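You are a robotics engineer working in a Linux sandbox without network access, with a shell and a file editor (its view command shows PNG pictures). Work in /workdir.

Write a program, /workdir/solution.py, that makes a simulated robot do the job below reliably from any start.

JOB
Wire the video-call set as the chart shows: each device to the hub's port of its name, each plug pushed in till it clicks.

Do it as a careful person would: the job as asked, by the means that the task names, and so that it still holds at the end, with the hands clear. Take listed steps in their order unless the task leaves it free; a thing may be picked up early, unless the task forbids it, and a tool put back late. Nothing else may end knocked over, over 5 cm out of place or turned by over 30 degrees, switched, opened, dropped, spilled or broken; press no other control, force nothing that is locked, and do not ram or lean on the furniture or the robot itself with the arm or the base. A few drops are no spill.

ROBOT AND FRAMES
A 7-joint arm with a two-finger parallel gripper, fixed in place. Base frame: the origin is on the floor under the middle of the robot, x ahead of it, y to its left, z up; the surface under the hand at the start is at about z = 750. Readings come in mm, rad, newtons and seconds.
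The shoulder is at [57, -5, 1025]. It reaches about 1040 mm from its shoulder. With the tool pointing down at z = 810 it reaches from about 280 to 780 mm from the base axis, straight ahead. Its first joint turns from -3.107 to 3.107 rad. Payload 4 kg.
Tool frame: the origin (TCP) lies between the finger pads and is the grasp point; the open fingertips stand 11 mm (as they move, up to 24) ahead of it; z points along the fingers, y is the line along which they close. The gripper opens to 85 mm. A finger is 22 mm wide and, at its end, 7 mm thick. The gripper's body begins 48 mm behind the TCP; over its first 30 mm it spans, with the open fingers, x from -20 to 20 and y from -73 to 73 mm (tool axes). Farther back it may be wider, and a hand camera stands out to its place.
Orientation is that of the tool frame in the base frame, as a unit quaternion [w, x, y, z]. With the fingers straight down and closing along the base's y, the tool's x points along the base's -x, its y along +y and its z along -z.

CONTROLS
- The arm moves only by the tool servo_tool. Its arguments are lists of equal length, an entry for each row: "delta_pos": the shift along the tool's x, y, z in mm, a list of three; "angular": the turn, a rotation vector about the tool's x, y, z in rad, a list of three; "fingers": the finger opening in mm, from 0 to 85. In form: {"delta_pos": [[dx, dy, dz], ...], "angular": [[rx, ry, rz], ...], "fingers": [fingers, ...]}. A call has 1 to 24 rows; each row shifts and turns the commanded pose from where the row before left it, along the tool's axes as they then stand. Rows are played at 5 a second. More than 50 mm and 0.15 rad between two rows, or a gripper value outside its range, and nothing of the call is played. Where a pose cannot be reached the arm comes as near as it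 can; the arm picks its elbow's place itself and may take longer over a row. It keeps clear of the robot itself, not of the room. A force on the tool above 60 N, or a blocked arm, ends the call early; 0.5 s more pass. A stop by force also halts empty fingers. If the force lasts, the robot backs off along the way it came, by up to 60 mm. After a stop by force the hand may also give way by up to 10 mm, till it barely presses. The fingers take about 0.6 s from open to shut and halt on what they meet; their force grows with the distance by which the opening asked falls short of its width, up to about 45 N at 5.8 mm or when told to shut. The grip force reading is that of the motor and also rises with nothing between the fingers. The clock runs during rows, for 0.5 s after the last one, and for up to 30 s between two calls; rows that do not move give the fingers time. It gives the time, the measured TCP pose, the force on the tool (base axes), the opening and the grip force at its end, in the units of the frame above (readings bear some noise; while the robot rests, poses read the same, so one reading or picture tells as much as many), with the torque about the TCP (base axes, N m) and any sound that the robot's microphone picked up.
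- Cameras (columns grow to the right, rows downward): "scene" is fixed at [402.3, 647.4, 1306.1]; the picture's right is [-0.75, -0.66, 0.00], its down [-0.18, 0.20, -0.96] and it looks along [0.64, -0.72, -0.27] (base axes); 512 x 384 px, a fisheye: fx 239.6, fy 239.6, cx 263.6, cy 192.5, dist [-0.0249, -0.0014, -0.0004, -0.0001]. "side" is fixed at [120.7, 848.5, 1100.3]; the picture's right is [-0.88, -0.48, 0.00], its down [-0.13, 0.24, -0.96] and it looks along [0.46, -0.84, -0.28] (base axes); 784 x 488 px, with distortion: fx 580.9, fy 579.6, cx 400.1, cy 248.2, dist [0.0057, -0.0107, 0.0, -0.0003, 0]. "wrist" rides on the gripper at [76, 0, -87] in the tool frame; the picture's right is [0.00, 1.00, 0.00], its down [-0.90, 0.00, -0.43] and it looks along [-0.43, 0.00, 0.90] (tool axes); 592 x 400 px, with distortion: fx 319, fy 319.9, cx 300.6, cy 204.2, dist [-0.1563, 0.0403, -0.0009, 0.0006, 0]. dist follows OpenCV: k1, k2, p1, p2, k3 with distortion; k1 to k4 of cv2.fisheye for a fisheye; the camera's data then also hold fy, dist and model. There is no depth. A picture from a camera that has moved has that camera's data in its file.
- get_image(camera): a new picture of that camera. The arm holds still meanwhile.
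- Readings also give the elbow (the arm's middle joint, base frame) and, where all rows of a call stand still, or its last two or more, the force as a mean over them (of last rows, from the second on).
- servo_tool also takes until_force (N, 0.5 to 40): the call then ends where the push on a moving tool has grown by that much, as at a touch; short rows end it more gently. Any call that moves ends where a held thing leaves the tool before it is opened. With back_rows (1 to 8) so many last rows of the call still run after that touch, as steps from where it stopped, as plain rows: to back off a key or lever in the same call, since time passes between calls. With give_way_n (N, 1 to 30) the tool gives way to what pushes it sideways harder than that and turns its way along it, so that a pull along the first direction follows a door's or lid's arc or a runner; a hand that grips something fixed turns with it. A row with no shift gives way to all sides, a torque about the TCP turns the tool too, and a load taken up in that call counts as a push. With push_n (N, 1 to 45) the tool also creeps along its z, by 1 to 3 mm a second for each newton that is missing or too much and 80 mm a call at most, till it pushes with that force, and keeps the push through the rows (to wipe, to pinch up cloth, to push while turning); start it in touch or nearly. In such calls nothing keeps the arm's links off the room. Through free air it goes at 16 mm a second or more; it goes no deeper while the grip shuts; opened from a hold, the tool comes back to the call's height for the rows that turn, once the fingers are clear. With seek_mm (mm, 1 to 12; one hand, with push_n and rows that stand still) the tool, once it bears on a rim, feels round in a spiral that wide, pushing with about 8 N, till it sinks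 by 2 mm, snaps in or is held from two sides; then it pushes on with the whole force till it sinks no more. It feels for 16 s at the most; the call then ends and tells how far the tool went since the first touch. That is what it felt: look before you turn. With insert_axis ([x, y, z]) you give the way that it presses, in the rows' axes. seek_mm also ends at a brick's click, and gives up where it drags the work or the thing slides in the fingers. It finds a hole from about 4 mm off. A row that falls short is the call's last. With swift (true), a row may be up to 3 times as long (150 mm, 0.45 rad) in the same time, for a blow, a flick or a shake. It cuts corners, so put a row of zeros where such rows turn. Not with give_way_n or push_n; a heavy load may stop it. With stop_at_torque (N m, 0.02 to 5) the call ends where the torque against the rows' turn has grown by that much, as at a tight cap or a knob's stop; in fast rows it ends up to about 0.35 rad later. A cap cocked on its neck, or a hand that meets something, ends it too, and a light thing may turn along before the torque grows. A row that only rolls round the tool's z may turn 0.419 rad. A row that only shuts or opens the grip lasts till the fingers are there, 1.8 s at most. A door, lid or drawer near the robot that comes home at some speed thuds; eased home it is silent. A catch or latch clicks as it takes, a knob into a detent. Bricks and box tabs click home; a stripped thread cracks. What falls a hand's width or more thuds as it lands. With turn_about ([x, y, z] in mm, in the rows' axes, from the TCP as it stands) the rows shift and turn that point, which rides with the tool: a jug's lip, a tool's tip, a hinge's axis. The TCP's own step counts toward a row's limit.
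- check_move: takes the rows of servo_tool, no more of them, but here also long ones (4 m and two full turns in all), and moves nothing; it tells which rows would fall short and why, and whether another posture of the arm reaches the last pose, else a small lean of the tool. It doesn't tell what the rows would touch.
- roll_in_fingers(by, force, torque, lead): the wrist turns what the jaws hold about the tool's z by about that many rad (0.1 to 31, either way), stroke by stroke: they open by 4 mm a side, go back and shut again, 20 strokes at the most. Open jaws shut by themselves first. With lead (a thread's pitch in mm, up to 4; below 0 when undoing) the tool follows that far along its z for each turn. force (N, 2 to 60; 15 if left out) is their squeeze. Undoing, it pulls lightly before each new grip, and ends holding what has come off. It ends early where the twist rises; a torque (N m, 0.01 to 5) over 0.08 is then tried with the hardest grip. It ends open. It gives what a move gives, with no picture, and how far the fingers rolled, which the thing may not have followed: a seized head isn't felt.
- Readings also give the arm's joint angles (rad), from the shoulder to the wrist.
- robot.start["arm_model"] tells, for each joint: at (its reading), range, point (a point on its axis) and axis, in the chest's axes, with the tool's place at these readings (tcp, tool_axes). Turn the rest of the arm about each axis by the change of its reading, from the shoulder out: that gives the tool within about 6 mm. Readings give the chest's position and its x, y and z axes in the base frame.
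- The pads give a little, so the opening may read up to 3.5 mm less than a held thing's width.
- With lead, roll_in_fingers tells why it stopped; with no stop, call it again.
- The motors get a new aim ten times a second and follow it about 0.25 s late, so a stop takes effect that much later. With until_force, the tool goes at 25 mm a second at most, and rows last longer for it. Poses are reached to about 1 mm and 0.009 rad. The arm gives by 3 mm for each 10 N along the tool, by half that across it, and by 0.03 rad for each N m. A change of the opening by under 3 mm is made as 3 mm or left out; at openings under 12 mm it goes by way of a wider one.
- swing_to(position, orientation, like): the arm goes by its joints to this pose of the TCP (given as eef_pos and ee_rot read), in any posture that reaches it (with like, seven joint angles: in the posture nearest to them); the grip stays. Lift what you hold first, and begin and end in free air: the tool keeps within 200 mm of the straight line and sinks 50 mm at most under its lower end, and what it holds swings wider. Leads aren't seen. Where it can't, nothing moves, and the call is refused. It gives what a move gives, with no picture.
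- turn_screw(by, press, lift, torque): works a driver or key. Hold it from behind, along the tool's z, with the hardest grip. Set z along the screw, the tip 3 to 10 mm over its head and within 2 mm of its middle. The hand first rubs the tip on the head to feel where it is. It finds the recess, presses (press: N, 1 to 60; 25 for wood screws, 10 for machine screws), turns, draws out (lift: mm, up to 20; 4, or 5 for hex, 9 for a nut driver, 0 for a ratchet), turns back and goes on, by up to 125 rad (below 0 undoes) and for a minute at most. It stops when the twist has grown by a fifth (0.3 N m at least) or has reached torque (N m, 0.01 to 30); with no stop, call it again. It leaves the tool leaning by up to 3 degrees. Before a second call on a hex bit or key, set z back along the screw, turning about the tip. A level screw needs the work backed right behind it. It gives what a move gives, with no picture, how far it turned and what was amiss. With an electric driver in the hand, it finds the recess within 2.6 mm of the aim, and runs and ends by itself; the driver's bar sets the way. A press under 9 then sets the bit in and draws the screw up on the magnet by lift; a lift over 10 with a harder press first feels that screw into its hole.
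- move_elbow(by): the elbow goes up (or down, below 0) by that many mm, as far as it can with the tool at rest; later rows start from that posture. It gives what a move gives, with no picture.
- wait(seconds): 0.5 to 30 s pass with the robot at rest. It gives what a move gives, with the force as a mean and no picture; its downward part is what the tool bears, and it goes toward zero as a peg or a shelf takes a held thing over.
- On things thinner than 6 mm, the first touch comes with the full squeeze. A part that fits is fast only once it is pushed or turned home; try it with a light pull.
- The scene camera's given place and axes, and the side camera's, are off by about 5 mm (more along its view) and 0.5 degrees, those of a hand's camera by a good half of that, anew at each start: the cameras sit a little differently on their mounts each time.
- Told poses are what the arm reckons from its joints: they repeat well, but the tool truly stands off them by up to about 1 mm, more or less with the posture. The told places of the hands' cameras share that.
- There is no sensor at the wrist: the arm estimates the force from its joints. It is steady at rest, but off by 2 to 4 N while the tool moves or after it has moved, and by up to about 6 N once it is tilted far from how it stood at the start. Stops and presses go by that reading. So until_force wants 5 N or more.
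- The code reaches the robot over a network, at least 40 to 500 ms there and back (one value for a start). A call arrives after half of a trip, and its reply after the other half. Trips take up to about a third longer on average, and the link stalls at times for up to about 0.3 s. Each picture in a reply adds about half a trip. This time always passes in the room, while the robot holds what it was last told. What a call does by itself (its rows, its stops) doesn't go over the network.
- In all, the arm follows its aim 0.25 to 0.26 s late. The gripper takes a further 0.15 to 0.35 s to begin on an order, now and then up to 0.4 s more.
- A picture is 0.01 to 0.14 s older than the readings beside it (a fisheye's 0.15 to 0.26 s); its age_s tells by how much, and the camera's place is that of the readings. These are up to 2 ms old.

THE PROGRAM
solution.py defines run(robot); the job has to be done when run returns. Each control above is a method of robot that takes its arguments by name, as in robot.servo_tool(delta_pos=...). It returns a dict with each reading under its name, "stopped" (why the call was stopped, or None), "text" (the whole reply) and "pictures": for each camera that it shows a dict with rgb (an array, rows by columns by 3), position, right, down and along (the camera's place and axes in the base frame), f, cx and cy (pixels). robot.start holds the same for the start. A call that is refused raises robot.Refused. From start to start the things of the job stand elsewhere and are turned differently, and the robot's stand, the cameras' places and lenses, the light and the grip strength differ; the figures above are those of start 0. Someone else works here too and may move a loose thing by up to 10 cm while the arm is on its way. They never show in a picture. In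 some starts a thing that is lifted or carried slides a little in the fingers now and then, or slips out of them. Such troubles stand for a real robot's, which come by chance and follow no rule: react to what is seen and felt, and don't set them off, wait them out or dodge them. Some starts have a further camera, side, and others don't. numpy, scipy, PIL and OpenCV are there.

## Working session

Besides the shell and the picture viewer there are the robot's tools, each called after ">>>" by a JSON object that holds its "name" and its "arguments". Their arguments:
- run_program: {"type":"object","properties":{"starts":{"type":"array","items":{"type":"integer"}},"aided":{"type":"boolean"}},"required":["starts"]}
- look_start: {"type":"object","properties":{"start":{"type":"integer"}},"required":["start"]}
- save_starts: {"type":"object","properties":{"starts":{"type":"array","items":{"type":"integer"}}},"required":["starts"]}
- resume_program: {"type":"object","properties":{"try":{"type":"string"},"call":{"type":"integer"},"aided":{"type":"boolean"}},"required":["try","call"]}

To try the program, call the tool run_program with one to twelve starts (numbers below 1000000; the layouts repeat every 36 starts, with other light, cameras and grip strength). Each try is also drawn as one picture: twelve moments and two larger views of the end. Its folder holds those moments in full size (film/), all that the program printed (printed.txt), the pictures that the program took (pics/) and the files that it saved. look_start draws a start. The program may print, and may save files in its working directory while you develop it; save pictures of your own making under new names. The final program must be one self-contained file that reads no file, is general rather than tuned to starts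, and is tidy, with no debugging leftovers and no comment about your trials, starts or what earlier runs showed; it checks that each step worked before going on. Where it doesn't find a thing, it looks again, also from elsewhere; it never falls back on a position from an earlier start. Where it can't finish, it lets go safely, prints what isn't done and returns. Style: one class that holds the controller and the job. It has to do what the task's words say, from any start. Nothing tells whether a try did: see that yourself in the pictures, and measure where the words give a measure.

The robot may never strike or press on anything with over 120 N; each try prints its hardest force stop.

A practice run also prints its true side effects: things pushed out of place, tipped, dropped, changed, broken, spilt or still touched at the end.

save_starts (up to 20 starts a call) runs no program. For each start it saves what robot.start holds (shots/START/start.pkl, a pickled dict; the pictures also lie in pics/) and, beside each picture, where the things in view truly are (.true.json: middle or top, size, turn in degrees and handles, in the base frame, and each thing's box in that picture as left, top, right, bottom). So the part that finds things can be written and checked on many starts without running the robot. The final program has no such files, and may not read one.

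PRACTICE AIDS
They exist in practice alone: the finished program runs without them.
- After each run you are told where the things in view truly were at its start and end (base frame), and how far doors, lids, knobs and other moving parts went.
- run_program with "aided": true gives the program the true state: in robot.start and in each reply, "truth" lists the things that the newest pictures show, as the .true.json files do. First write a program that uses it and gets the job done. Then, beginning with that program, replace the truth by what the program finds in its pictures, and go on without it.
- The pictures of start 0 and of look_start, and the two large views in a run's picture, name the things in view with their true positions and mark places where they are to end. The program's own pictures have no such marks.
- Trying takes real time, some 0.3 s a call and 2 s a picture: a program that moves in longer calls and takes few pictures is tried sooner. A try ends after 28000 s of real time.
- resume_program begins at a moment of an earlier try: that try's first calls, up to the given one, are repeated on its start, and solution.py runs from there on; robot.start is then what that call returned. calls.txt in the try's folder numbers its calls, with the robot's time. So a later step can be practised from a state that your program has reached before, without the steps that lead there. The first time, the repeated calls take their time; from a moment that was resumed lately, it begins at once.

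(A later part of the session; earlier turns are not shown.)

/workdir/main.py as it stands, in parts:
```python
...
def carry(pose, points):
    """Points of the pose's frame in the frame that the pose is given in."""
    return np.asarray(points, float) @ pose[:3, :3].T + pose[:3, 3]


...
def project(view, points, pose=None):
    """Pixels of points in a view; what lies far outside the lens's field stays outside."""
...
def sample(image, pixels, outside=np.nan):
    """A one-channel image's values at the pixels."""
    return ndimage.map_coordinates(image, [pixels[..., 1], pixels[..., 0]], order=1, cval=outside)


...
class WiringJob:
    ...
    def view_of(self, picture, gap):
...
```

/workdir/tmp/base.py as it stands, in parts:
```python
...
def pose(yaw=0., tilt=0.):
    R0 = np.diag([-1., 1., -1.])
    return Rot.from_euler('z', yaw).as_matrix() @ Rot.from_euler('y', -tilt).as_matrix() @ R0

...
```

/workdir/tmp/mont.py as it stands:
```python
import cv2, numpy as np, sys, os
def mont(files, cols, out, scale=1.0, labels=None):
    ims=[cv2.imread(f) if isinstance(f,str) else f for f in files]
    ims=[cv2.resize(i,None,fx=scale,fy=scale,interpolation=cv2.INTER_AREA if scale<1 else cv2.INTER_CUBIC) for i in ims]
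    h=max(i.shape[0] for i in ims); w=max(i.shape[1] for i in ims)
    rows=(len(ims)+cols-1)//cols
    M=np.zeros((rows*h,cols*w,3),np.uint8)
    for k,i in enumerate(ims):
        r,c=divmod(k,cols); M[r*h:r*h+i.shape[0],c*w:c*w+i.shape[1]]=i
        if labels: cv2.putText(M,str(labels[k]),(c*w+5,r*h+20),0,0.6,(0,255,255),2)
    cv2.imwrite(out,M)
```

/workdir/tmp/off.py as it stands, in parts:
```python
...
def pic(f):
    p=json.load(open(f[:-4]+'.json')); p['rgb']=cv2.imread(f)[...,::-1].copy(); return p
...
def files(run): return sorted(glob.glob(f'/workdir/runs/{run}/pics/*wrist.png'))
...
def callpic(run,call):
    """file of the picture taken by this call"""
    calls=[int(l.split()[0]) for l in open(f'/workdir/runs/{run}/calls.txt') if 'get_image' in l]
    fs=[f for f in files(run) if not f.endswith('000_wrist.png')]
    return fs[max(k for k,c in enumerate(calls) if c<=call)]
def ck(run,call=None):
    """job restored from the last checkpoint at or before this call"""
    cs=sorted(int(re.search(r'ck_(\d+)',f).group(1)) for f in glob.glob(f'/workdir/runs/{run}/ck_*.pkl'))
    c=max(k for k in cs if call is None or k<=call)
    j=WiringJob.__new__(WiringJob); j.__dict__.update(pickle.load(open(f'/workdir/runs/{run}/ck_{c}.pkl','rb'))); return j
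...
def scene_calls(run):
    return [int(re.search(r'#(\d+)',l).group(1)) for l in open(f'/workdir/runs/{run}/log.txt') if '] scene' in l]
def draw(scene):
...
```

>>> {"name": "run_program", "arguments": {"starts": [33,34,35,0,1,2,3,4,5,20,27,28]}}

```text
start 33: the program ran to its end; ended at 735 s after 418 calls; force stops 0; side effects: none; picture: runs/036_start33/film.png
truly, at the start (base frame, mm): red lead middle [481.0, -12.0, 753.0]; red plug middle [567.0, 46.0, 756.0], turned -72.0 degrees; red plug middle [584.0, -8.0, 756.0], turned -72.0 degrees; blue lead middle [499.0, 151.0, 753.0]; blue plug middle [597.0, 183.0, 756.0], turned -88.0 degrees; blue plug middle [599.0, 127.0, 756.0], turned -88.0 degrees; yellow lead middle [516.0, 503.0, 752.0]; yellow plug middle [616.0, 485.0, 755.0], turned -117.0 degrees; yellow plug middle [590.0, 435.0, 755.0], turned -117.0 degrees; green lead middle [469.0, -333.0, 752.0]; green plug middle [538.0, -260.0, 755.0], turned -60.0 degrees; green plug middle [567.0, -308.0, 755.0], turned -60.0 degrees; blue lead middle [512.0, -54.0, 754.0]; blue plug middle [607.0, -96.0, 756.0], turned -130.0 degrees; blue plug middle [571.0, -139.0, 756.0], turned -128.0 degrees; white lead middle [434.0, 310.0, 752.0]
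truly, at the end (base frame, mm): red lead middle [565.0, 328.0, 772.0]; red plug middle [649.0, 445.0, 786.0], turned -90.0 degrees; red plug middle [648.0, 210.0, 786.0], turned -91.0 degrees; blue lead middle [559.0, 264.0, 765.0]; blue plug middle [648.0, 364.0, 786.0], turned -88.0 degrees; blue plug middle [648.0, 166.0, 786.0], turned -91.0 degrees; yellow lead middle [554.0, 203.0, 767.0]; yellow plug middle [647.0, 285.0, 786.0], turned -90.0 degrees; yellow plug middle [646.0, 122.0, 786.0], turned -91.0 degrees; green lead middle [554.0, -4.0, 770.0]; green plug middle [646.0, 77.0, 786.0], turned -89.0 degrees; green plug middle [646.0, -86.0, 786.0], turned -90.0 degrees; blue lead middle [557.0, -64.0, 767.0]; blue plug middle [647.0, 33.0, 786.0], turned -88.0 degrees; blue plug middle [648.0, -165.0, 786.0], turned -92.0 degrees; white lead middle [564.0, -128.0, 772.0]
All six leads are wired.
home 12 rounds 19 setbacks 0

start 34: the program ran to its end; ended at 782 s after 448 calls; force stops 0; side effects: none; picture: runs/036_start34/film.png
truly, at the start (base frame, mm): red lead middle [450.0, 119.0, 753.0]; red plug middle [554.0, 126.0, 756.0], turned -102.0 degrees; red plug middle [542.0, 71.0, 756.0], turned -102.0 degrees; blue lead middle [456.0, 265.0, 753.0]; blue plug middle [559.0, 273.0, 756.0], turned -102.0 degrees; blue plug middle [547.0, 218.0, 756.0], turned -102.0 degrees; yellow lead middle [452.0, 553.0, 752.0]; yellow plug middle [544.0, 596.0, 755.0], turned -81.0 degrees; yellow plug middle [552.0, 540.0, 755.0], turned -81.0 degrees; green lead middle [460.0, -46.0, 752.0]; green plug middle [561.0, -43.0, 755.0], turned -105.0 degrees; green plug middle [549.0, -97.0, 755.0], turned -105.0 degrees;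 blue lead middle [372.0, -41.0, 753.0]; blue plug middle [439.0, 34.0, 756.0], turned -58.0 degrees; blue plug middle [471.0, -7.0, 760.0], turned -57.0 degrees; white lead middle [399.0, 428.0, 753.0]
truly, at the end (base frame, mm): red lead middle [515.0, 427.0, 772.0]; red plug middle [599.0, 545.0, 786.0], turned -89.0 degrees; red plug middle [599.0, 310.0, 786.0], turned -91.0 degrees; blue lead middle [509.0, 365.0, 766.0]; blue plug middle [598.0, 464.0, 786.0], turned -89.0 degrees; blue plug middle [599.0, 266.0, 786.0], turned -91.0 degrees; yellow lead middle [504.0, 303.0, 766.0]; yellow plug middle [596.0, 384.0, 785.0], turned -89.0 degrees; yellow plug middle [596.0, 222.0, 786.0], turned -91.0 degrees; green lead middle [504.0, 96.0, 768.0]; green plug middle [596.0, 177.0, 786.0], turned -89.0 degrees; green plug middle [596.0, 15.0, 787.0], turned -91.0 degrees; blue lead middle [509.0, 35.0, 766.0]; blue plug middle [598.0, 133.0, 786.0], turned -89.0 degrees; blue plug middle [598.0, -65.0, 786.0], turned -91.0 degrees; white lead middle [514.0, -28.0, 773.0]
All six leads are wired.
home 12 rounds 21 setbacks 0

start 35: the program ran to its end; ended at 950 s after 474 calls; force stops 0; side effects: none; picture: runs/036_start35/film.png
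truly, at the start (base frame, mm): red lead middle [458.0, -24.0, 753.0]; red plug middle [547.0, 35.0, 756.0], turned -71.0 degrees; red plug middle [565.0, -18.0, 756.0], turned -71.0 degrees; blue lead middle [421.0, 94.0, 753.0]; blue plug middle [508.0, 150.0, 756.0], turned -72.0 degrees; blue plug middle [525.0, 97.0, 756.0], turned -72.0 degrees; yellow lead middle [440.0, 489.0, 752.0]; yellow plug middle [535.0, 456.0, 755.0], turned -125.0 degrees; yellow plug middle [503.0, 410.0, 755.0], turned -125.0 degrees; green lead middle [467.0, -144.0, 752.0]; green plug middle [562.0, -177.0, 755.0], turned -125.0 degrees; green plug middle [531.0, -223.0, 755.0], turned -126.0 degrees; blue lead middle [385.0, -130.0, 753.0]; blue plug middle [472.0, -74.0, 756.0], turned -73.0 degrees; blue plug middle [488.0, -128.0, 758.0], turned -73.0 degrees; white lead middle [374.0, 291.0, 752.0]
truly, at the end (base frame, mm): red lead middle [513.0, 328.0, 772.0]; red plug middle [599.0, 445.0, 786.0], turned -90.0 degrees; red plug middle [599.0, 210.0, 786.0], turned -91.0 degrees; blue lead middle [508.0, -63.0, 767.0]; blue plug middle [598.0, 34.0, 786.0], turned -90.0 degrees; blue plug middle [598.0, -165.0, 785.0], turned -92.0 degrees; yellow lead middle [504.0, 203.0, 767.0]; yellow plug middle [596.0, 284.0, 786.0], turned -88.0 degrees; yellow plug middle [596.0, 122.0, 786.0], turned -91.0 degrees; green lead middle [504.0, -4.0, 766.0]; green plug middle [596.0, 77.0, 786.0], turned -88.0 degrees; green plug middle [596.0, -85.0, 786.0], turned -92.0 degrees; blue lead middle [508.0, 265.0, 766.0]; blue plug middle [597.0, 364.0, 786.0], turned -87.0 degrees; blue plug middle [598.0, 166.0, 786.0], turned -91.0 degrees; white lead middle [514.0, -129.0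, 771.0]
All six leads are wired.
home 12 rounds 22 setbacks 0

start 0: the program ran to its end; ended at 841 s after 414 calls; force stops 0; side effects: none; picture: runs/036_start0/film.png
truly, at the start (base frame, mm): red lead middle [506.0, -22.0, 753.0]; red plug middle [588.0, 42.0, 756.0], turned -68.0 degrees; red plug middle [609.0, -10.0, 756.0], turned -68.0 degrees; blue lead middle [508.0, 245.0, 753.0]; blue plug middle [611.0, 232.0, 756.0], turned -113.0 degrees; blue plug middle [589.0, 180.0, 756.0], turned -113.0 degrees; yellow lead middle [454.0, 449.0, 752.0]; yellow plug middle [552.0, 473.0, 755.0], turned -92.0 degrees; yellow plug middle [550.0, 417.0, 755.0], turned -92.0 degrees; green lead middle [495.0, -236.0, 752.0]; green plug middle [597.0, -240.0, 755.0], turned -108.0 degrees; green plug middle [578.0, -293.0, 755.0], turned -109.0 degrees; blue lead middle [485.0, -189.0, 755.0]; blue plug middle [541.0, -108.0, 756.0], turned -54.0 degrees; blue plug middle [582.0, -142.0, 757.0], turned -50.0 degrees; white lead middle [409.0, 308.0, 751.0]
truly, at the end (base frame, mm): red lead middle [564.0, 328.0, 772.0]; red plug middle [649.0, 445.0, 786.0], turned -90.0 degrees; red plug middle [648.0, 210.0, 786.0], turned -91.0 degrees; blue lead middle [559.0, 265.0, 766.0]; blue plug middle [649.0, 364.0, 786.0], turned -89.0 degrees; blue plug middle [648.0, 166.0, 786.0], turned -91.0 degrees; yellow lead middle [554.0, 203.0, 767.0]; yellow plug middle [646.0, 285.0, 786.0], turned -89.0 degrees; yellow plug middle [646.0, 122.0, 786.0], turned -91.0 degrees; green lead middle [553.0, -4.0, 770.0]; green plug middle [646.0, 77.0, 786.0], turned -89.0 degrees; green plug middle [646.0, -85.0, 786.0], turned -91.0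 degrees; blue lead middle [558.0, -65.0, 766.0]; blue plug middle [648.0, 33.0, 786.0], turned -89.0 degrees; blue plug middle [648.0, -164.0, 786.0], turned -93.0 degrees; white lead middle [564.0, -128.0, 772.0]
All six leads are wired.
home 12 rounds 19 setbacks 0

start 1: the program ran to its end; ended at 818 s after 426 calls; force stops 0; side effects: none; picture: runs/036_start1/film.png
truly, at the start (base frame, mm): red lead middle [468.0, -1.0, 753.0]; red plug middle [569.0, -5.0, 756.0], turned -109.0 degrees; red plug middle [556.0, -60.0, 756.0], turned -109.0 degrees; blue lead middle [481.0, 100.0, 754.0]; blue plug middle [595.0, 96.0, 756.0], turned -100.0 degrees; blue plug middle [556.0, 45.0, 757.0], turned -107.0 degrees; yellow lead middle [425.0, 328.0, 752.0]; yellow plug middle [507.0, 388.0, 755.0], turned -70.0 degrees; yellow plug middle [526.0, 335.0, 755.0], turned -70.0 degrees; green lead middle [389.0, -314.0, 749.0]; green plug middle [489.0, -298.0, 755.0], turned -97.0 degrees; green plug middle [483.0, -353.0, 755.0], turned -97.0 degrees; blue lead middle [499.0, -136.0, 753.0]; blue plug middle [602.0, -128.0, 756.0], turned -101.0 degrees; blue plug middle [591.0, -183.0, 756.0], turned -101.0 degrees; white lead middle [503.0, 259.0, 753.0]
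truly, at the end (base frame, mm): red lead middle [565.0, 228.0, 772.0]; red plug middle [649.0, 345.0, 786.0], turned -90.0 degrees; red plug middle [649.0, 110.0, 786.0], turned -90.0 degrees; blue lead middle [559.0, 165.0, 766.0]; blue plug middle [648.0, 265.0, 786.0], turned -90.0 degrees; blue plug middle [648.0, 66.0, 786.0], turned -90.0 degrees; yellow lead middle [555.0, 103.0, 767.0]; yellow plug middle [646.0, 185.0, 786.0], turned -90.0 degrees; yellow plug middle [646.0, 22.0, 786.0], turned -90.0 degrees; green lead middle [554.0, -103.0, 768.0]; green plug middle [646.0, -22.0, 786.0], turned -89.0 degrees; green plug middle [646.0, -185.0, 786.0], turned -91.0 degrees; blue lead middle [559.0, -166.0, 766.0]; blue plug middle [648.0, -66.0, 786.0], turned -89.0 degrees; blue plug middle [648.0, -265.0, 786.0], turned -91.0 degrees; white lead middle [565.0, -231.0, 769.0]
All six leads are wired.
home 12 rounds 20 setbacks 0

start 2: the program ran to its end; ended at 754 s after 437 calls; force stops 0; side effects: none; picture: runs/036_start2/film.png
truly, at the start (base frame, mm): red lead middle [483.0, 29.0, 753.0]; red plug middle [587.0, 22.0, 756.0], turned -109.0 degrees; red plug middle [568.0, -31.0, 756.0], turned -109.0 degrees; blue lead middle [487.0, 143.0, 753.0]; blue plug middle [588.0, 121.0, 756.0], turned -118.0 degrees; blue plug middle [562.0, 72.0, 756.0], turned -118.0 degrees; yellow lead middle [508.0, 353.0, 752.0]; yellow plug middle [587.0, 417.0, 755.0], turned -67.0 degrees; yellow plug middle [609.0, 365.0, 755.0], turned -67.0 degrees; green lead middle [490.0, -314.0, 752.0]; green plug middle [584.0, -278.0, 755.0], turned -85.0 degrees; green plug middle [589.0, -333.0, 755.0], turned -85.0 degrees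; blue lead middle [430.0, -153.0, 752.0]; blue plug middle [530.0, -130.0, 756.0], turned -93.0 degrees; blue plug middle [528.0, -186.0, 756.0], turned -93.0 degrees; white lead middle [430.0, 274.0, 752.0]
truly, at the end (base frame, mm): red lead middle [564.0, 278.0, 772.0]; red plug middle [649.0, 395.0, 786.0], turned -90.0 degrees; red plug middle [649.0, 160.0, 786.0], turned -91.0 degrees; blue lead middle [559.0, 215.0, 766.0]; blue plug middle [649.0, 315.0, 786.0], turned -90.0 degrees; blue plug middle [648.0, 116.0, 786.0], turned -90.0 degrees; yellow lead middle [554.0, 153.0, 767.0]; yellow plug middle [646.0, 234.0, 786.0], turned -89.0 degrees; yellow plug middle [646.0, 72.0, 786.0], turned -91.0 degrees; green lead middle [554.0, -54.0, 769.0]; green plug middle [646.0, 27.0, 786.0], turned -88.0 degrees; green plug middle [646.0, -135.0, 786.0], turned -91.0 degrees; blue lead middle [559.0, -115.0, 766.0]; blue plug middle [648.0, -16.0, 786.0], turned -89.0 degrees; blue plug middle [648.0, -215.0, 786.0], turned -92.0 degrees; white lead middle [564.0, -177.0, 771.0]
All six leads are wired.
home 12 rounds 20 setbacks 0

start 3: the program ran to its end; ended at 1025 s after 538 calls; force stops 0; side effects: none; picture: runs/036_start3/film.png
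truly, at the start (base frame, mm): red lead middle [378.0, -45.0, 753.0]; red plug middle [479.0, -66.0, 756.0], turned -117.0 degrees; red plug middle [454.0, -115.0, 756.0], turned -117.0 degrees; blue lead middle [348.0, 53.0, 754.0]; blue plug middle [454.0, 69.0, 756.0], turned -93.0 degrees; blue plug middle [441.0, 13.0, 757.0], turned -98.0 degrees; yellow lead middle [354.0, 350.0, 752.0]; yellow plug middle [455.0, 353.0, 755.0], turned -104.0 degrees; yellow plug middle [441.0, 298.0, 755.0], turned -104.0 degrees; green lead middle [408.0, -292.0, 753.0]; green plug middle [509.0, -300.0, 755.0], turned -111.0 degrees; green plug middle [490.0, -356.0, 755.0], turned -110.0 degrees; blue lead middle [396.0, -223.0, 754.0]; blue plug middle [483.0, -168.0, 756.0], turned -70.0 degrees; blue plug middle [500.0, -222.0, 756.0], turned -78.0 degrees; white lead middle [385.0, 251.0, 753.0]
truly, at the end (base frame, mm): red lead middle [465.0, 228.0, 773.0]; red plug middle [549.0, 345.0, 786.0], turned -90.0 degrees; red plug middle [549.0, 110.0, 786.0], turned -90.0 degrees; blue lead middle [459.0, 166.0, 766.0]; blue plug middle [549.0, 264.0, 786.0], turned -90.0 degrees; blue plug middle [548.0, 66.0, 786.0], turned -92.0 degrees; yellow lead middle [454.0, 103.0, 767.0]; yellow plug middle [546.0, 184.0, 786.0], turned -89.0 degrees; yellow plug middle [546.0, 22.0, 786.0], turned -90.0 degrees; green lead middle [454.0, -104.0, 767.0]; green plug middle [546.0, -23.0, 786.0], turned -89.0 degrees; green plug middle [546.0, -185.0, 786.0], turned -91.0 degrees; blue lead middle [458.0, -163.0, 766.0]; blue plug middle [548.0, -67.0, 786.0], turned -89.0 degrees; blue plug middle [548.0, -264.0, 786.0], turned -92.0 degrees; white lead middle [464.0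, -229.0, 771.0]
All six leads are wired.
home 12 rounds 23 setbacks 1

start 4: the program ran to its end; ended at 753 s after 430 calls; force stops 0; side effects: none; picture: runs/036_start4/film.png
truly, at the start (base frame, mm): red lead middle [374.0, 141.0, 753.0]; red plug middle [478.0, 138.0, 756.0], turned -107.0 degrees; red plug middle [461.0, 85.0, 756.0], turned -107.0 degrees; blue lead middle [394.0, 251.0, 753.0]; blue plug middle [496.0, 241.0, 756.0], turned -112.0 degrees; blue plug middle [476.0, 188.0, 756.0], turned -112.0 degrees; yellow lead middle [396.0, 396.0, 754.0]; yellow plug middle [454.0, 479.0, 755.0], turned -53.0 degrees; yellow plug middle [490.0, 435.0, 755.0], turned -51.0 degrees; green lead middle [367.0, -237.0, 752.0]; green plug middle [442.0, -169.0, 755.0], turned -64.0 degrees; green plug middle [467.0, -220.0, 755.0], turned -64.0 degrees; blue lead middle [413.0, -27.0, 753.0]; blue plug middle [500.0, 28.0, 756.0], turned -74.0 degrees; blue plug middle [516.0, -26.0, 756.0], turned -74.0 degrees; white lead middle [394.0, 378.0, 753.0]
truly, at the end (base frame, mm): red lead middle [465.0, 378.0, 772.0]; red plug middle [549.0, 495.0, 786.0], turned -90.0 degrees; red plug middle [549.0, 260.0, 786.0], turned -91.0 degrees; blue lead middle [459.0, 312.0, 764.0]; blue plug middle [548.0, 414.0, 786.0], turned -88.0 degrees; blue plug middle [548.0, 216.0, 786.0], turned -91.0 degrees; yellow lead middle [454.0, 257.0, 767.0]; yellow plug middle [547.0, 335.0, 786.0], turned -89.0 degrees; yellow plug middle [546.0, 173.0, 786.0], turned -92.0 degrees; green lead middle [454.0, 46.0, 768.0]; green plug middle [546.0, 127.0, 786.0], turned -88.0 degrees; green plug middle [546.0, -35.0, 786.0], turned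 -91.0 degrees; blue lead middle [459.0, -15.0, 766.0]; blue plug middle [548.0, 83.0, 786.0], turned -89.0 degrees; blue plug middle [548.0, -115.0, 786.0], turned -91.0 degrees; white lead middle [465.0, -78.0, 775.0]
All six leads are wired.
home 12 rounds 19 setbacks 1

start 5: the program ran to its end; ended at 955 s after 501 calls; force stops 0; side effects: none; picture: runs/036_start5/film.png
truly, at the start (base frame, mm): red lead middle [498.0, 215.0, 753.0]; red plug middle [601.0, 202.0, 756.0], turned -114.0 degrees; red plug middle [579.0, 150.0, 756.0], turned -113.0 degrees; blue lead middle [497.0, 258.0, 755.0]; blue plug middle [591.0, 312.0, 756.0], turned -75.0 degrees; blue plug middle [596.0, 252.0, 757.0], turned -75.0 degrees; yellow lead middle [510.0, 587.0, 752.0]; yellow plug middle [611.0, 593.0, 755.0], turned -103.0 degrees; yellow plug middle [598.0, 538.0, 755.0], turned -103.0 degrees; green lead middle [496.0, -128.0, 752.0]; green plug middle [597.0, -138.0, 755.0], turned -110.0 degrees; green plug middle [576.0, -190.0, 755.0], turned -112.0 degrees; blue lead middle [443.0, -47.0, 754.0]; blue plug middle [538.0, 5.0, 756.0], turned -75.0 degrees; blue plug middle [543.0, -53.0, 757.0], turned -75.0 degrees; white lead middle [514.0, 447.0, 753.0]
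truly, at the end (base frame, mm): red lead middle [565.0, 428.0, 772.0]; red plug middle [649.0, 545.0, 786.0], turned -90.0 degrees; red plug middle [649.0, 310.0, 786.0], turned -91.0 degrees; blue lead middle [559.0, 364.0, 766.0]; blue plug middle [648.0, 464.0, 786.0], turned -88.0 degrees; blue plug middle [648.0, 266.0, 786.0], turned -91.0 degrees; yellow lead middle [554.0, 304.0, 767.0]; yellow plug middle [646.0, 384.0, 786.0], turned -89.0 degrees; yellow plug middle [646.0, 222.0, 786.0], turned -91.0 degrees; green lead middle [554.0, 97.0, 767.0]; green plug middle [646.0, 177.0, 786.0], turned -89.0 degrees; green plug middle [646.0, 15.0, 786.0], turned -92.0 degrees; blue lead middle [559.0, 35.0, 766.0]; blue plug middle [648.0, 133.0, 786.0], turned -89.0 degrees; blue plug middle [648.0, -65.0, 786.0], turned -92.0 degrees; white lead middle [565.0, -28.0, 771.0]
All six leads are wired.
home 12 rounds 23 setbacks 1

start 20: the program ran to its end; ended at 737 s after 410 calls; force stops 0; side effects: none; picture: runs/036_start20/film.png
truly, at the start (base frame, mm): red lead middle [534.0, 61.0, 753.0]; red plug middle [633.0, 28.0, 756.0], turned -125.0 degrees; red plug middle [600.0, -18.0, 756.0], turned -123.0 degrees; blue lead middle [533.0, 112.0, 755.0]; blue plug middle [624.0, 143.0, 756.0], turned -87.0 degrees; blue plug middle [639.0, 103.0, 757.0], turned -81.0 degrees; yellow lead middle [525.0, 333.0, 754.0]; yellow plug middle [589.0, 413.0, 755.0], turned -55.0 degrees; yellow plug middle [620.0, 366.0, 755.0], turned -54.0 degrees; green lead middle [541.0, -263.0, 752.0]; green plug middle [638.0, -235.0, 755.0], turned -89.0 degrees; green plug middle [639.0, -291.0, 755.0], turned -89.0 degrees; blue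 lead middle [519.0, -81.0, 753.0]; blue plug middle [621.0, -89.0, 756.0], turned -110.0 degrees; blue plug middle [602.0, -141.0, 756.0], turned -110.0 degrees; white lead middle [546.0, 264.0, 753.0]
truly, at the end (base frame, mm): red lead middle [614.0, 278.0, 774.0]; red plug middle [699.0, 395.0, 786.0], turned -90.0 degrees; red plug middle [699.0, 160.0, 786.0], turned -92.0 degrees; blue lead middle [608.0, 217.0, 769.0]; blue plug middle [698.0, 314.0, 786.0], turned -88.0 degrees; blue plug middle [698.0, 116.0, 786.0], turned -92.0 degrees; yellow lead middle [604.0, 153.0, 773.0]; yellow plug middle [696.0, 72.0, 786.0], turned 90.0 degrees; yellow plug middle [696.0, 234.0, 786.0], turned 91.0 degrees; green lead middle [604.0, -54.0, 768.0]; green plug middle [696.0, 27.0, 786.0], turned -89.0 degrees; green plug middle [696.0, -135.0, 786.0], turned -91.0 degrees; blue lead middle [609.0, -116.0, 766.0]; blue plug middle [698.0, -17.0, 786.0], turned -88.0 degrees; blue plug middle [698.0, -215.0, 786.0], turned -91.0 degrees; white lead middle [615.0, -178.0, 770.0]
All six leads are wired.
home 12 rounds 19 setbacks 0

start 27: the program ran to its end; ended at 813 s after 453 calls; force stops 0; side effects: none; picture: runs/036_start27/film.png
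truly, at the start (base frame, mm): red lead middle [411.0, 48.0, 753.0]; red plug middle [512.0, 70.0, 756.0], turned -93.0 degrees; red plug middle [509.0, 14.0, 756.0], turned -93.0 degrees; blue lead middle [383.0, 219.0, 753.0]; blue plug middle [484.0, 241.0, 756.0], turned -94.0 degrees; blue plug middle [480.0, 185.0, 756.0], turned -94.0 degrees; yellow lead middle [330.0, 411.0, 754.0]; yellow plug middle [417.0, 465.0, 755.0], turned -75.0 degrees; yellow plug middle [431.0, 409.0, 756.0], turned -74.0 degrees; green lead middle [370.0, -207.0, 753.0]; green plug middle [474.0, -215.0, 756.0], turned -108.0 degrees; green plug middle [450.0, -263.0, 755.0], turned -109.0 degrees; blue lead middle [380.0, -155.0, 754.0]; blue plug middle [451.0, -87.0, 756.0], turned -65.0 degrees; blue plug middle [485.0, -131.0, 756.0], turned -62.0 degrees; white lead middle [372.0, 343.0, 753.0]
truly, at the end (base frame, mm): red lead middle [465.0, 328.0, 771.0]; red plug middle [549.0, 445.0, 786.0], turned -90.0 degrees; red plug middle [549.0, 210.0, 786.0], turned -91.0 degrees; blue lead middle [458.0, 261.0, 768.0]; blue plug middle [548.0, 364.0, 786.0], turned -88.0 degrees; blue plug middle [548.0, 166.0, 786.0], turned -91.0 degrees; yellow lead middle [454.0, 207.0, 767.0]; yellow plug middle [546.0, 284.0, 786.0], turned -88.0 degrees; yellow plug middle [546.0, 122.0, 786.0], turned -91.0 degrees; green lead middle [454.0, -3.0, 768.0]; green plug middle [546.0, 77.0, 786.0], turned -89.0 degrees; green plug middle [546.0, -85.0, 786.0], turned -92.0 degrees; blue lead middle [458.0, -65.0, 766.0]; blue plug middle [547.0, 33.0, 786.0], turned -89.0 degrees; blue plug middle [548.0, -165.0, 786.0], turned -91.0 degrees; white lead middle [464.0, -129.0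, 772.0]
All six leads are wired.
home 12 rounds 21 setbacks 1

start 28: the program ran to its end; ended at 1039 s after 545 calls; force stops 0; side effects: none; picture: runs/036_start28/film.png
truly, at the start (base frame, mm): red lead middle [516.0, -75.0, 753.0]; red plug middle [585.0, 3.0, 756.0], turned -57.0 degrees; red plug middle [615.0, -45.0, 756.0], turned -57.0 degrees; blue lead middle [510.0, 60.0, 753.0]; blue plug middle [576.0, 123.0, 756.0], turned -65.0 degrees; blue plug middle [620.0, 89.0, 756.0], turned -66.0 degrees; yellow lead middle [482.0, 438.0, 752.0]; yellow plug middle [581.0, 416.0, 755.0], turned -118.0 degrees; yellow plug middle [554.0, 367.0, 755.0], turned -118.0 degrees; green lead middle [535.0, -288.0, 754.0]; green plug middle [634.0, -287.0, 755.0], turned -107.0 degrees; green plug middle [624.0, -342.0, 755.0], turned -105.0 degrees; blue lead middle [545.0, -199.0, 753.0]; blue plug middle [646.0, -173.0, 756.0], turned -89.0 degrees; blue plug middle [644.0, -230.0, 757.0], turned -94.0 degrees; white lead middle [511.0, 165.0, 753.0]
truly, at the end (base frame, mm): red lead middle [615.0, 278.0, 769.0]; red plug middle [699.0, 394.0, 786.0], turned -89.0 degrees; red plug middle [699.0, 160.0, 786.0], turned -91.0 degrees; blue lead middle [609.0, 216.0, 766.0]; blue plug middle [698.0, 314.0, 786.0], turned -89.0 degrees; blue plug middle [698.0, 116.0, 786.0], turned -91.0 degrees; yellow lead middle [604.0, 153.0, 767.0]; yellow plug middle [697.0, 235.0, 786.0], turned -90.0 degrees; yellow plug middle [696.0, 72.0, 786.0], turned -91.0 degrees; green lead middle [605.0, -54.0, 771.0]; green plug middle [696.0, -135.0, 786.0], turned 89.0 degrees; green plug middle [696.0, 27.0, 786.0], turned 91.0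 degrees; blue lead middle [609.0, -116.0, 766.0]; blue plug middle [698.0, -17.0, 786.0], turned -89.0 degrees; blue plug middle [698.0, -215.0, 786.0], turned -91.0 degrees; white lead middle [615.0, -177.0, 769.0]
All six leads are wired.
home 12 rounds 28 setbacks 2
```

```bash
cd /workdir/tmp && cp -r ../src src_036 && grep -E "SETBACK|CAUGHT|STOP|roll|sleeve" ../runs/036_*/log.txt | sed 's#../runs/036_##; s#/log.txt##' | cut -c1-210; grep -h "] 3d" ../runs/036_*/log.txt | awk '{print $NF}' | sort -n | awk '{a[NR]=$1} END{print NR, a[1],a[2],a[3],a[int(NR/2)],a[NR-8],a[NR-7],a[NR-6],a[NR-5],a[NR-4],a[NR-3],a[NR-2],a[NR-1],a[NR]}'; grep -h "] 3d" ../runs/036_*/log.txt | awk '{print $(NF-1), $4}' | sort -n | head -8 | tr '\n' ';'; echo; python3 presses.py '036_*' | cut -c1-150 | head -30
cat > t.py <<'E'
from off import *
tiles={}
for s in range(36):
    rs=sorted(glob.glob(f'/workdir/runs/0[23][0-9]_start{s}/ck_0.pkl'))
    if not rs: print('none',s); continue
    run=rs[-1].split('/')[-2]
    j=ck(run,25); fs=files(run)
    fs=[f for f in fs if not f.endswith('000_wrist.png')][:9]
    vs=[j.view_of(pic(f),85) for f in fs[2:]]
    Y,Z=np.meshgrid(np.arange(390,-390,-0.42),np.arange(24,-12,-0.42))
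    P=carry(j.rail,np.dstack([0*Y,Y,Z]))
    best=np.full(Y.shape,1e9);im=np.zeros(Y.shape+(3,),np.float32)
    for v in vs:
        px_=project(v,P).astype(np.float32)
        d=np.linalg.norm(P-v.pose[:3,3],axis=-1)/np.maximum((P-v.pose[:3,3])[...,0],1)*np.linalg.norm(P-v.pose[:3,3],axis=-1)
        d[np.nan_to_num(sample(v.free,px_,0))<0.99]=1e9
        r=cv2.remap(v.rgb,px_,None,cv2.INTER_LINEAR); m=d<best; im[m]=r[m]; best=np.minimum(best,d)
    tiles[s]=np.clip(im[:36,:,::-1]*1.3,0,255).astype(np.uint8)
    cv2.putText(tiles[s]:=np.ascontiguousarray(tiles[s]),str(s),(2,20),0,0.6,(0,255,255),2) if False else None
out=np.vstack([cv2.putText(np.ascontiguousarray(t),str(s),(2,20),0,0.6,(0,255,255),2) for s,t in tiles.items()])
cv2.imwrite('a.png',out)
E
sed -i '/if False else None/d' t.py; python3 t.py
```

```text
start2:[728 #432]    STOP None eef_pos: [584.9, 392.6, 918.1] / contact_force: [0.1, 0.4, 0.0] / finger_gap: 21.8 / grip_force: 0.1 / joint angles: [1.478, 1.438, 1.906, 1.513, 1.644, -1.312, -3.058] / out of r
start2:[728 #432] CAUGHT 1.2
start2:[733 #433]    STOP None eef_pos: [584.1, 393.2, 829.7] / contact_force: [-0.2, -0.5, -0.3] / finger_gap: 21.8 / grip_force: 0.1 / joint angles: [1.504, 1.552, 1.778, 1.583, 1.543, -1.176, -3.068] / out o
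start2:[734 #434]    STOP None eef_pos: [584.5, 392.4, 873.2] / contact_force: [-0.4, 0.0, -1.3] / finger_gap: 21.8 / grip_force: 0.0 / joint angles: [1.503, 1.457, 1.791, 1.562, 1.628, -1.189, -3.058] / out of
start2:[734 #434] CAUGHT -2.4
start27:[738 #396]    STOP None eef_pos: [388.0, 369.4, 826.2] / contact_force: [-1.3, -2.9, 3.6] / finger_gap: 22.5 / grip_force: 0.1 / joint angles: [1.913, 0.951, 0.96, 2.265, -0.133, -0.223, -1.819] / out o
start27:[738 #396] SETBACK the arm was held up on its way
start28:[424 #195] SETBACK there is no good way to go on from this view
start28:[930 #466]    STOP 'stopped in row 6: the held thing left the tool; the commanded pose is now the measured one' eef_pos: [592.9, 32.5, 836.5] / contact_force: [0.2, 1.3, 1.1] / finger_gap: 0.0 / grip_fo
start28:[930 #466] SETBACK the arm was held up on its way
start3:[294 #148] SETBACK the plug doesn't find the port
start4:[311 #161] SETBACK there is no good way to go on from this view
start5:[391 #211] SETBACK the plug doesn't find the port
147 -0.034 -0.033 -0.026 0.005 0.075 0.077 0.078 0.084 0.085 0.086 0.149 0.172 0.224
0.58 blue;0.67 red;0.76 blue;0.78 blue;0.78 blue;0.8 green;0.81 blue;0.81 green;
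36_start2 #223] yellow ('0', '1.1') [0.0, 0.5, 1.0]  probe
36_start2 #226] yellow ('-0.4', '2.8') [0.5, -0.4, 1.4]  probe
36_start2 #229] yellow ('-0.4', '-0.8') [0.3, -0.5, -0.1]  probe
36_start2 #232] yellow ('1.3', '1.1') [-0.0, 1.4, 0.6]  probe
36_start2 #235] yellow ('-1.4', '1.1') [1.5, -1.1, 0.8] 2.5/10 3.8/14 4.9/19 8.9/20 snap
36_start3 #122] blue ('0', '1.1') [-2.3, -0.6, -0.2]  probe
36_start3 #126] blue ('-0.4', '2.8') [-0.6, 0.9, 0.8]  probe
36_start3 #131] blue ('-0.4', '-0.8') [-2.1, -0.4, -1.4]  probe
36_start3 #135] blue ('1.3', '1.1') [0.6, 1.4, 0.7]  probe
36_start3 #140] blue ('-1.4', '1.1') [-2.1, -1.5, 0.7]  probe
36_start3 #143] blue ('0', '5') [-2.3, -0.1, 4.5]  probe
36_start3 #147] blue ('0', '-3') [-2.5, -0.1, -4.0]  SETBACK
36_start3 #274] green ('0', '1.1') [-0.2, 0.5, 0.8]  probe
36_start3 #277] green ('-0.4', '2.8') [-0.8, -1.1, 2.1]  probe
36_start3 #281] green ('-0.4', '-0.8') [0.4, 0.5, -1.2]  probe
36_start3 #284] green ('1.3', '1.1') [1.4, 1.0, 0.2] 1.4/10 3.4/13 5.9/17 7.8/17 snap
36_start3 #430] yellow ('0', '1.1') [-0.1, -0.1, 0.7]  probe
36_start3 #434] yellow ('-0.4', '2.8') [-0.1, -0.1, 1.6]  probe
36_start3 #437] yellow ('-0.4', '-0.8') [-0.1, -0.3, 0.5]  probe
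36_start3 #440] yellow ('1.3', '1.1') [1.2, 0.9, 0.2] 1.8/8 3.0/12 4.4/16 4.5/22 8.2/21 snap
36_start33 #102] white ('0', '1.1') [-0.6, -1.4, 0.7]  probe
36_start33 #105] white ('-0.4', '2.8') [3.2, 0.8, 2.3] 3.4/9 4.4/16 5.5/19 9.2/19 snap
36_start34 #344] green ('0', '1.1') [0.5, 0.1, 1.2]  probe
36_start34 #347] green ('-0.4', '2.8') [1.0, -0.4, 2.4] 1.3/7 2.4/12 3.6/17 6.5/19 snap
36_start35 #55] blue ('0', '1.1') [-0.2, 1.3, 0.3]  probe
36_start35 #60] blue ('-0.4', '2.8') [5.5, -1.1, 1.5] 7.5/12 11.4/14 snap
36_start35 #121] yellow ('0', '1.1') [0.6, -0.7, 1.4]  probe
36_start35 #125] yellow ('-0.4', '2.8') [0.8, -0.8, 2.7] 2.2/8 3.4/10 4.9/17 4.9/21 8.7/22 snap
36_start4 #203] blue ('0', '1.1') [0.8, 0.9, 1.3] 0.8/10 0.9/15 0.8/21 probe
36_start4 #210] blue ('-0.4', '2.8') [5.1, -0.9, 1.8] 8.0/9 9.0/12 12.4/16 13.8/18 snap
none 6
none 7
none 8
none 9
```

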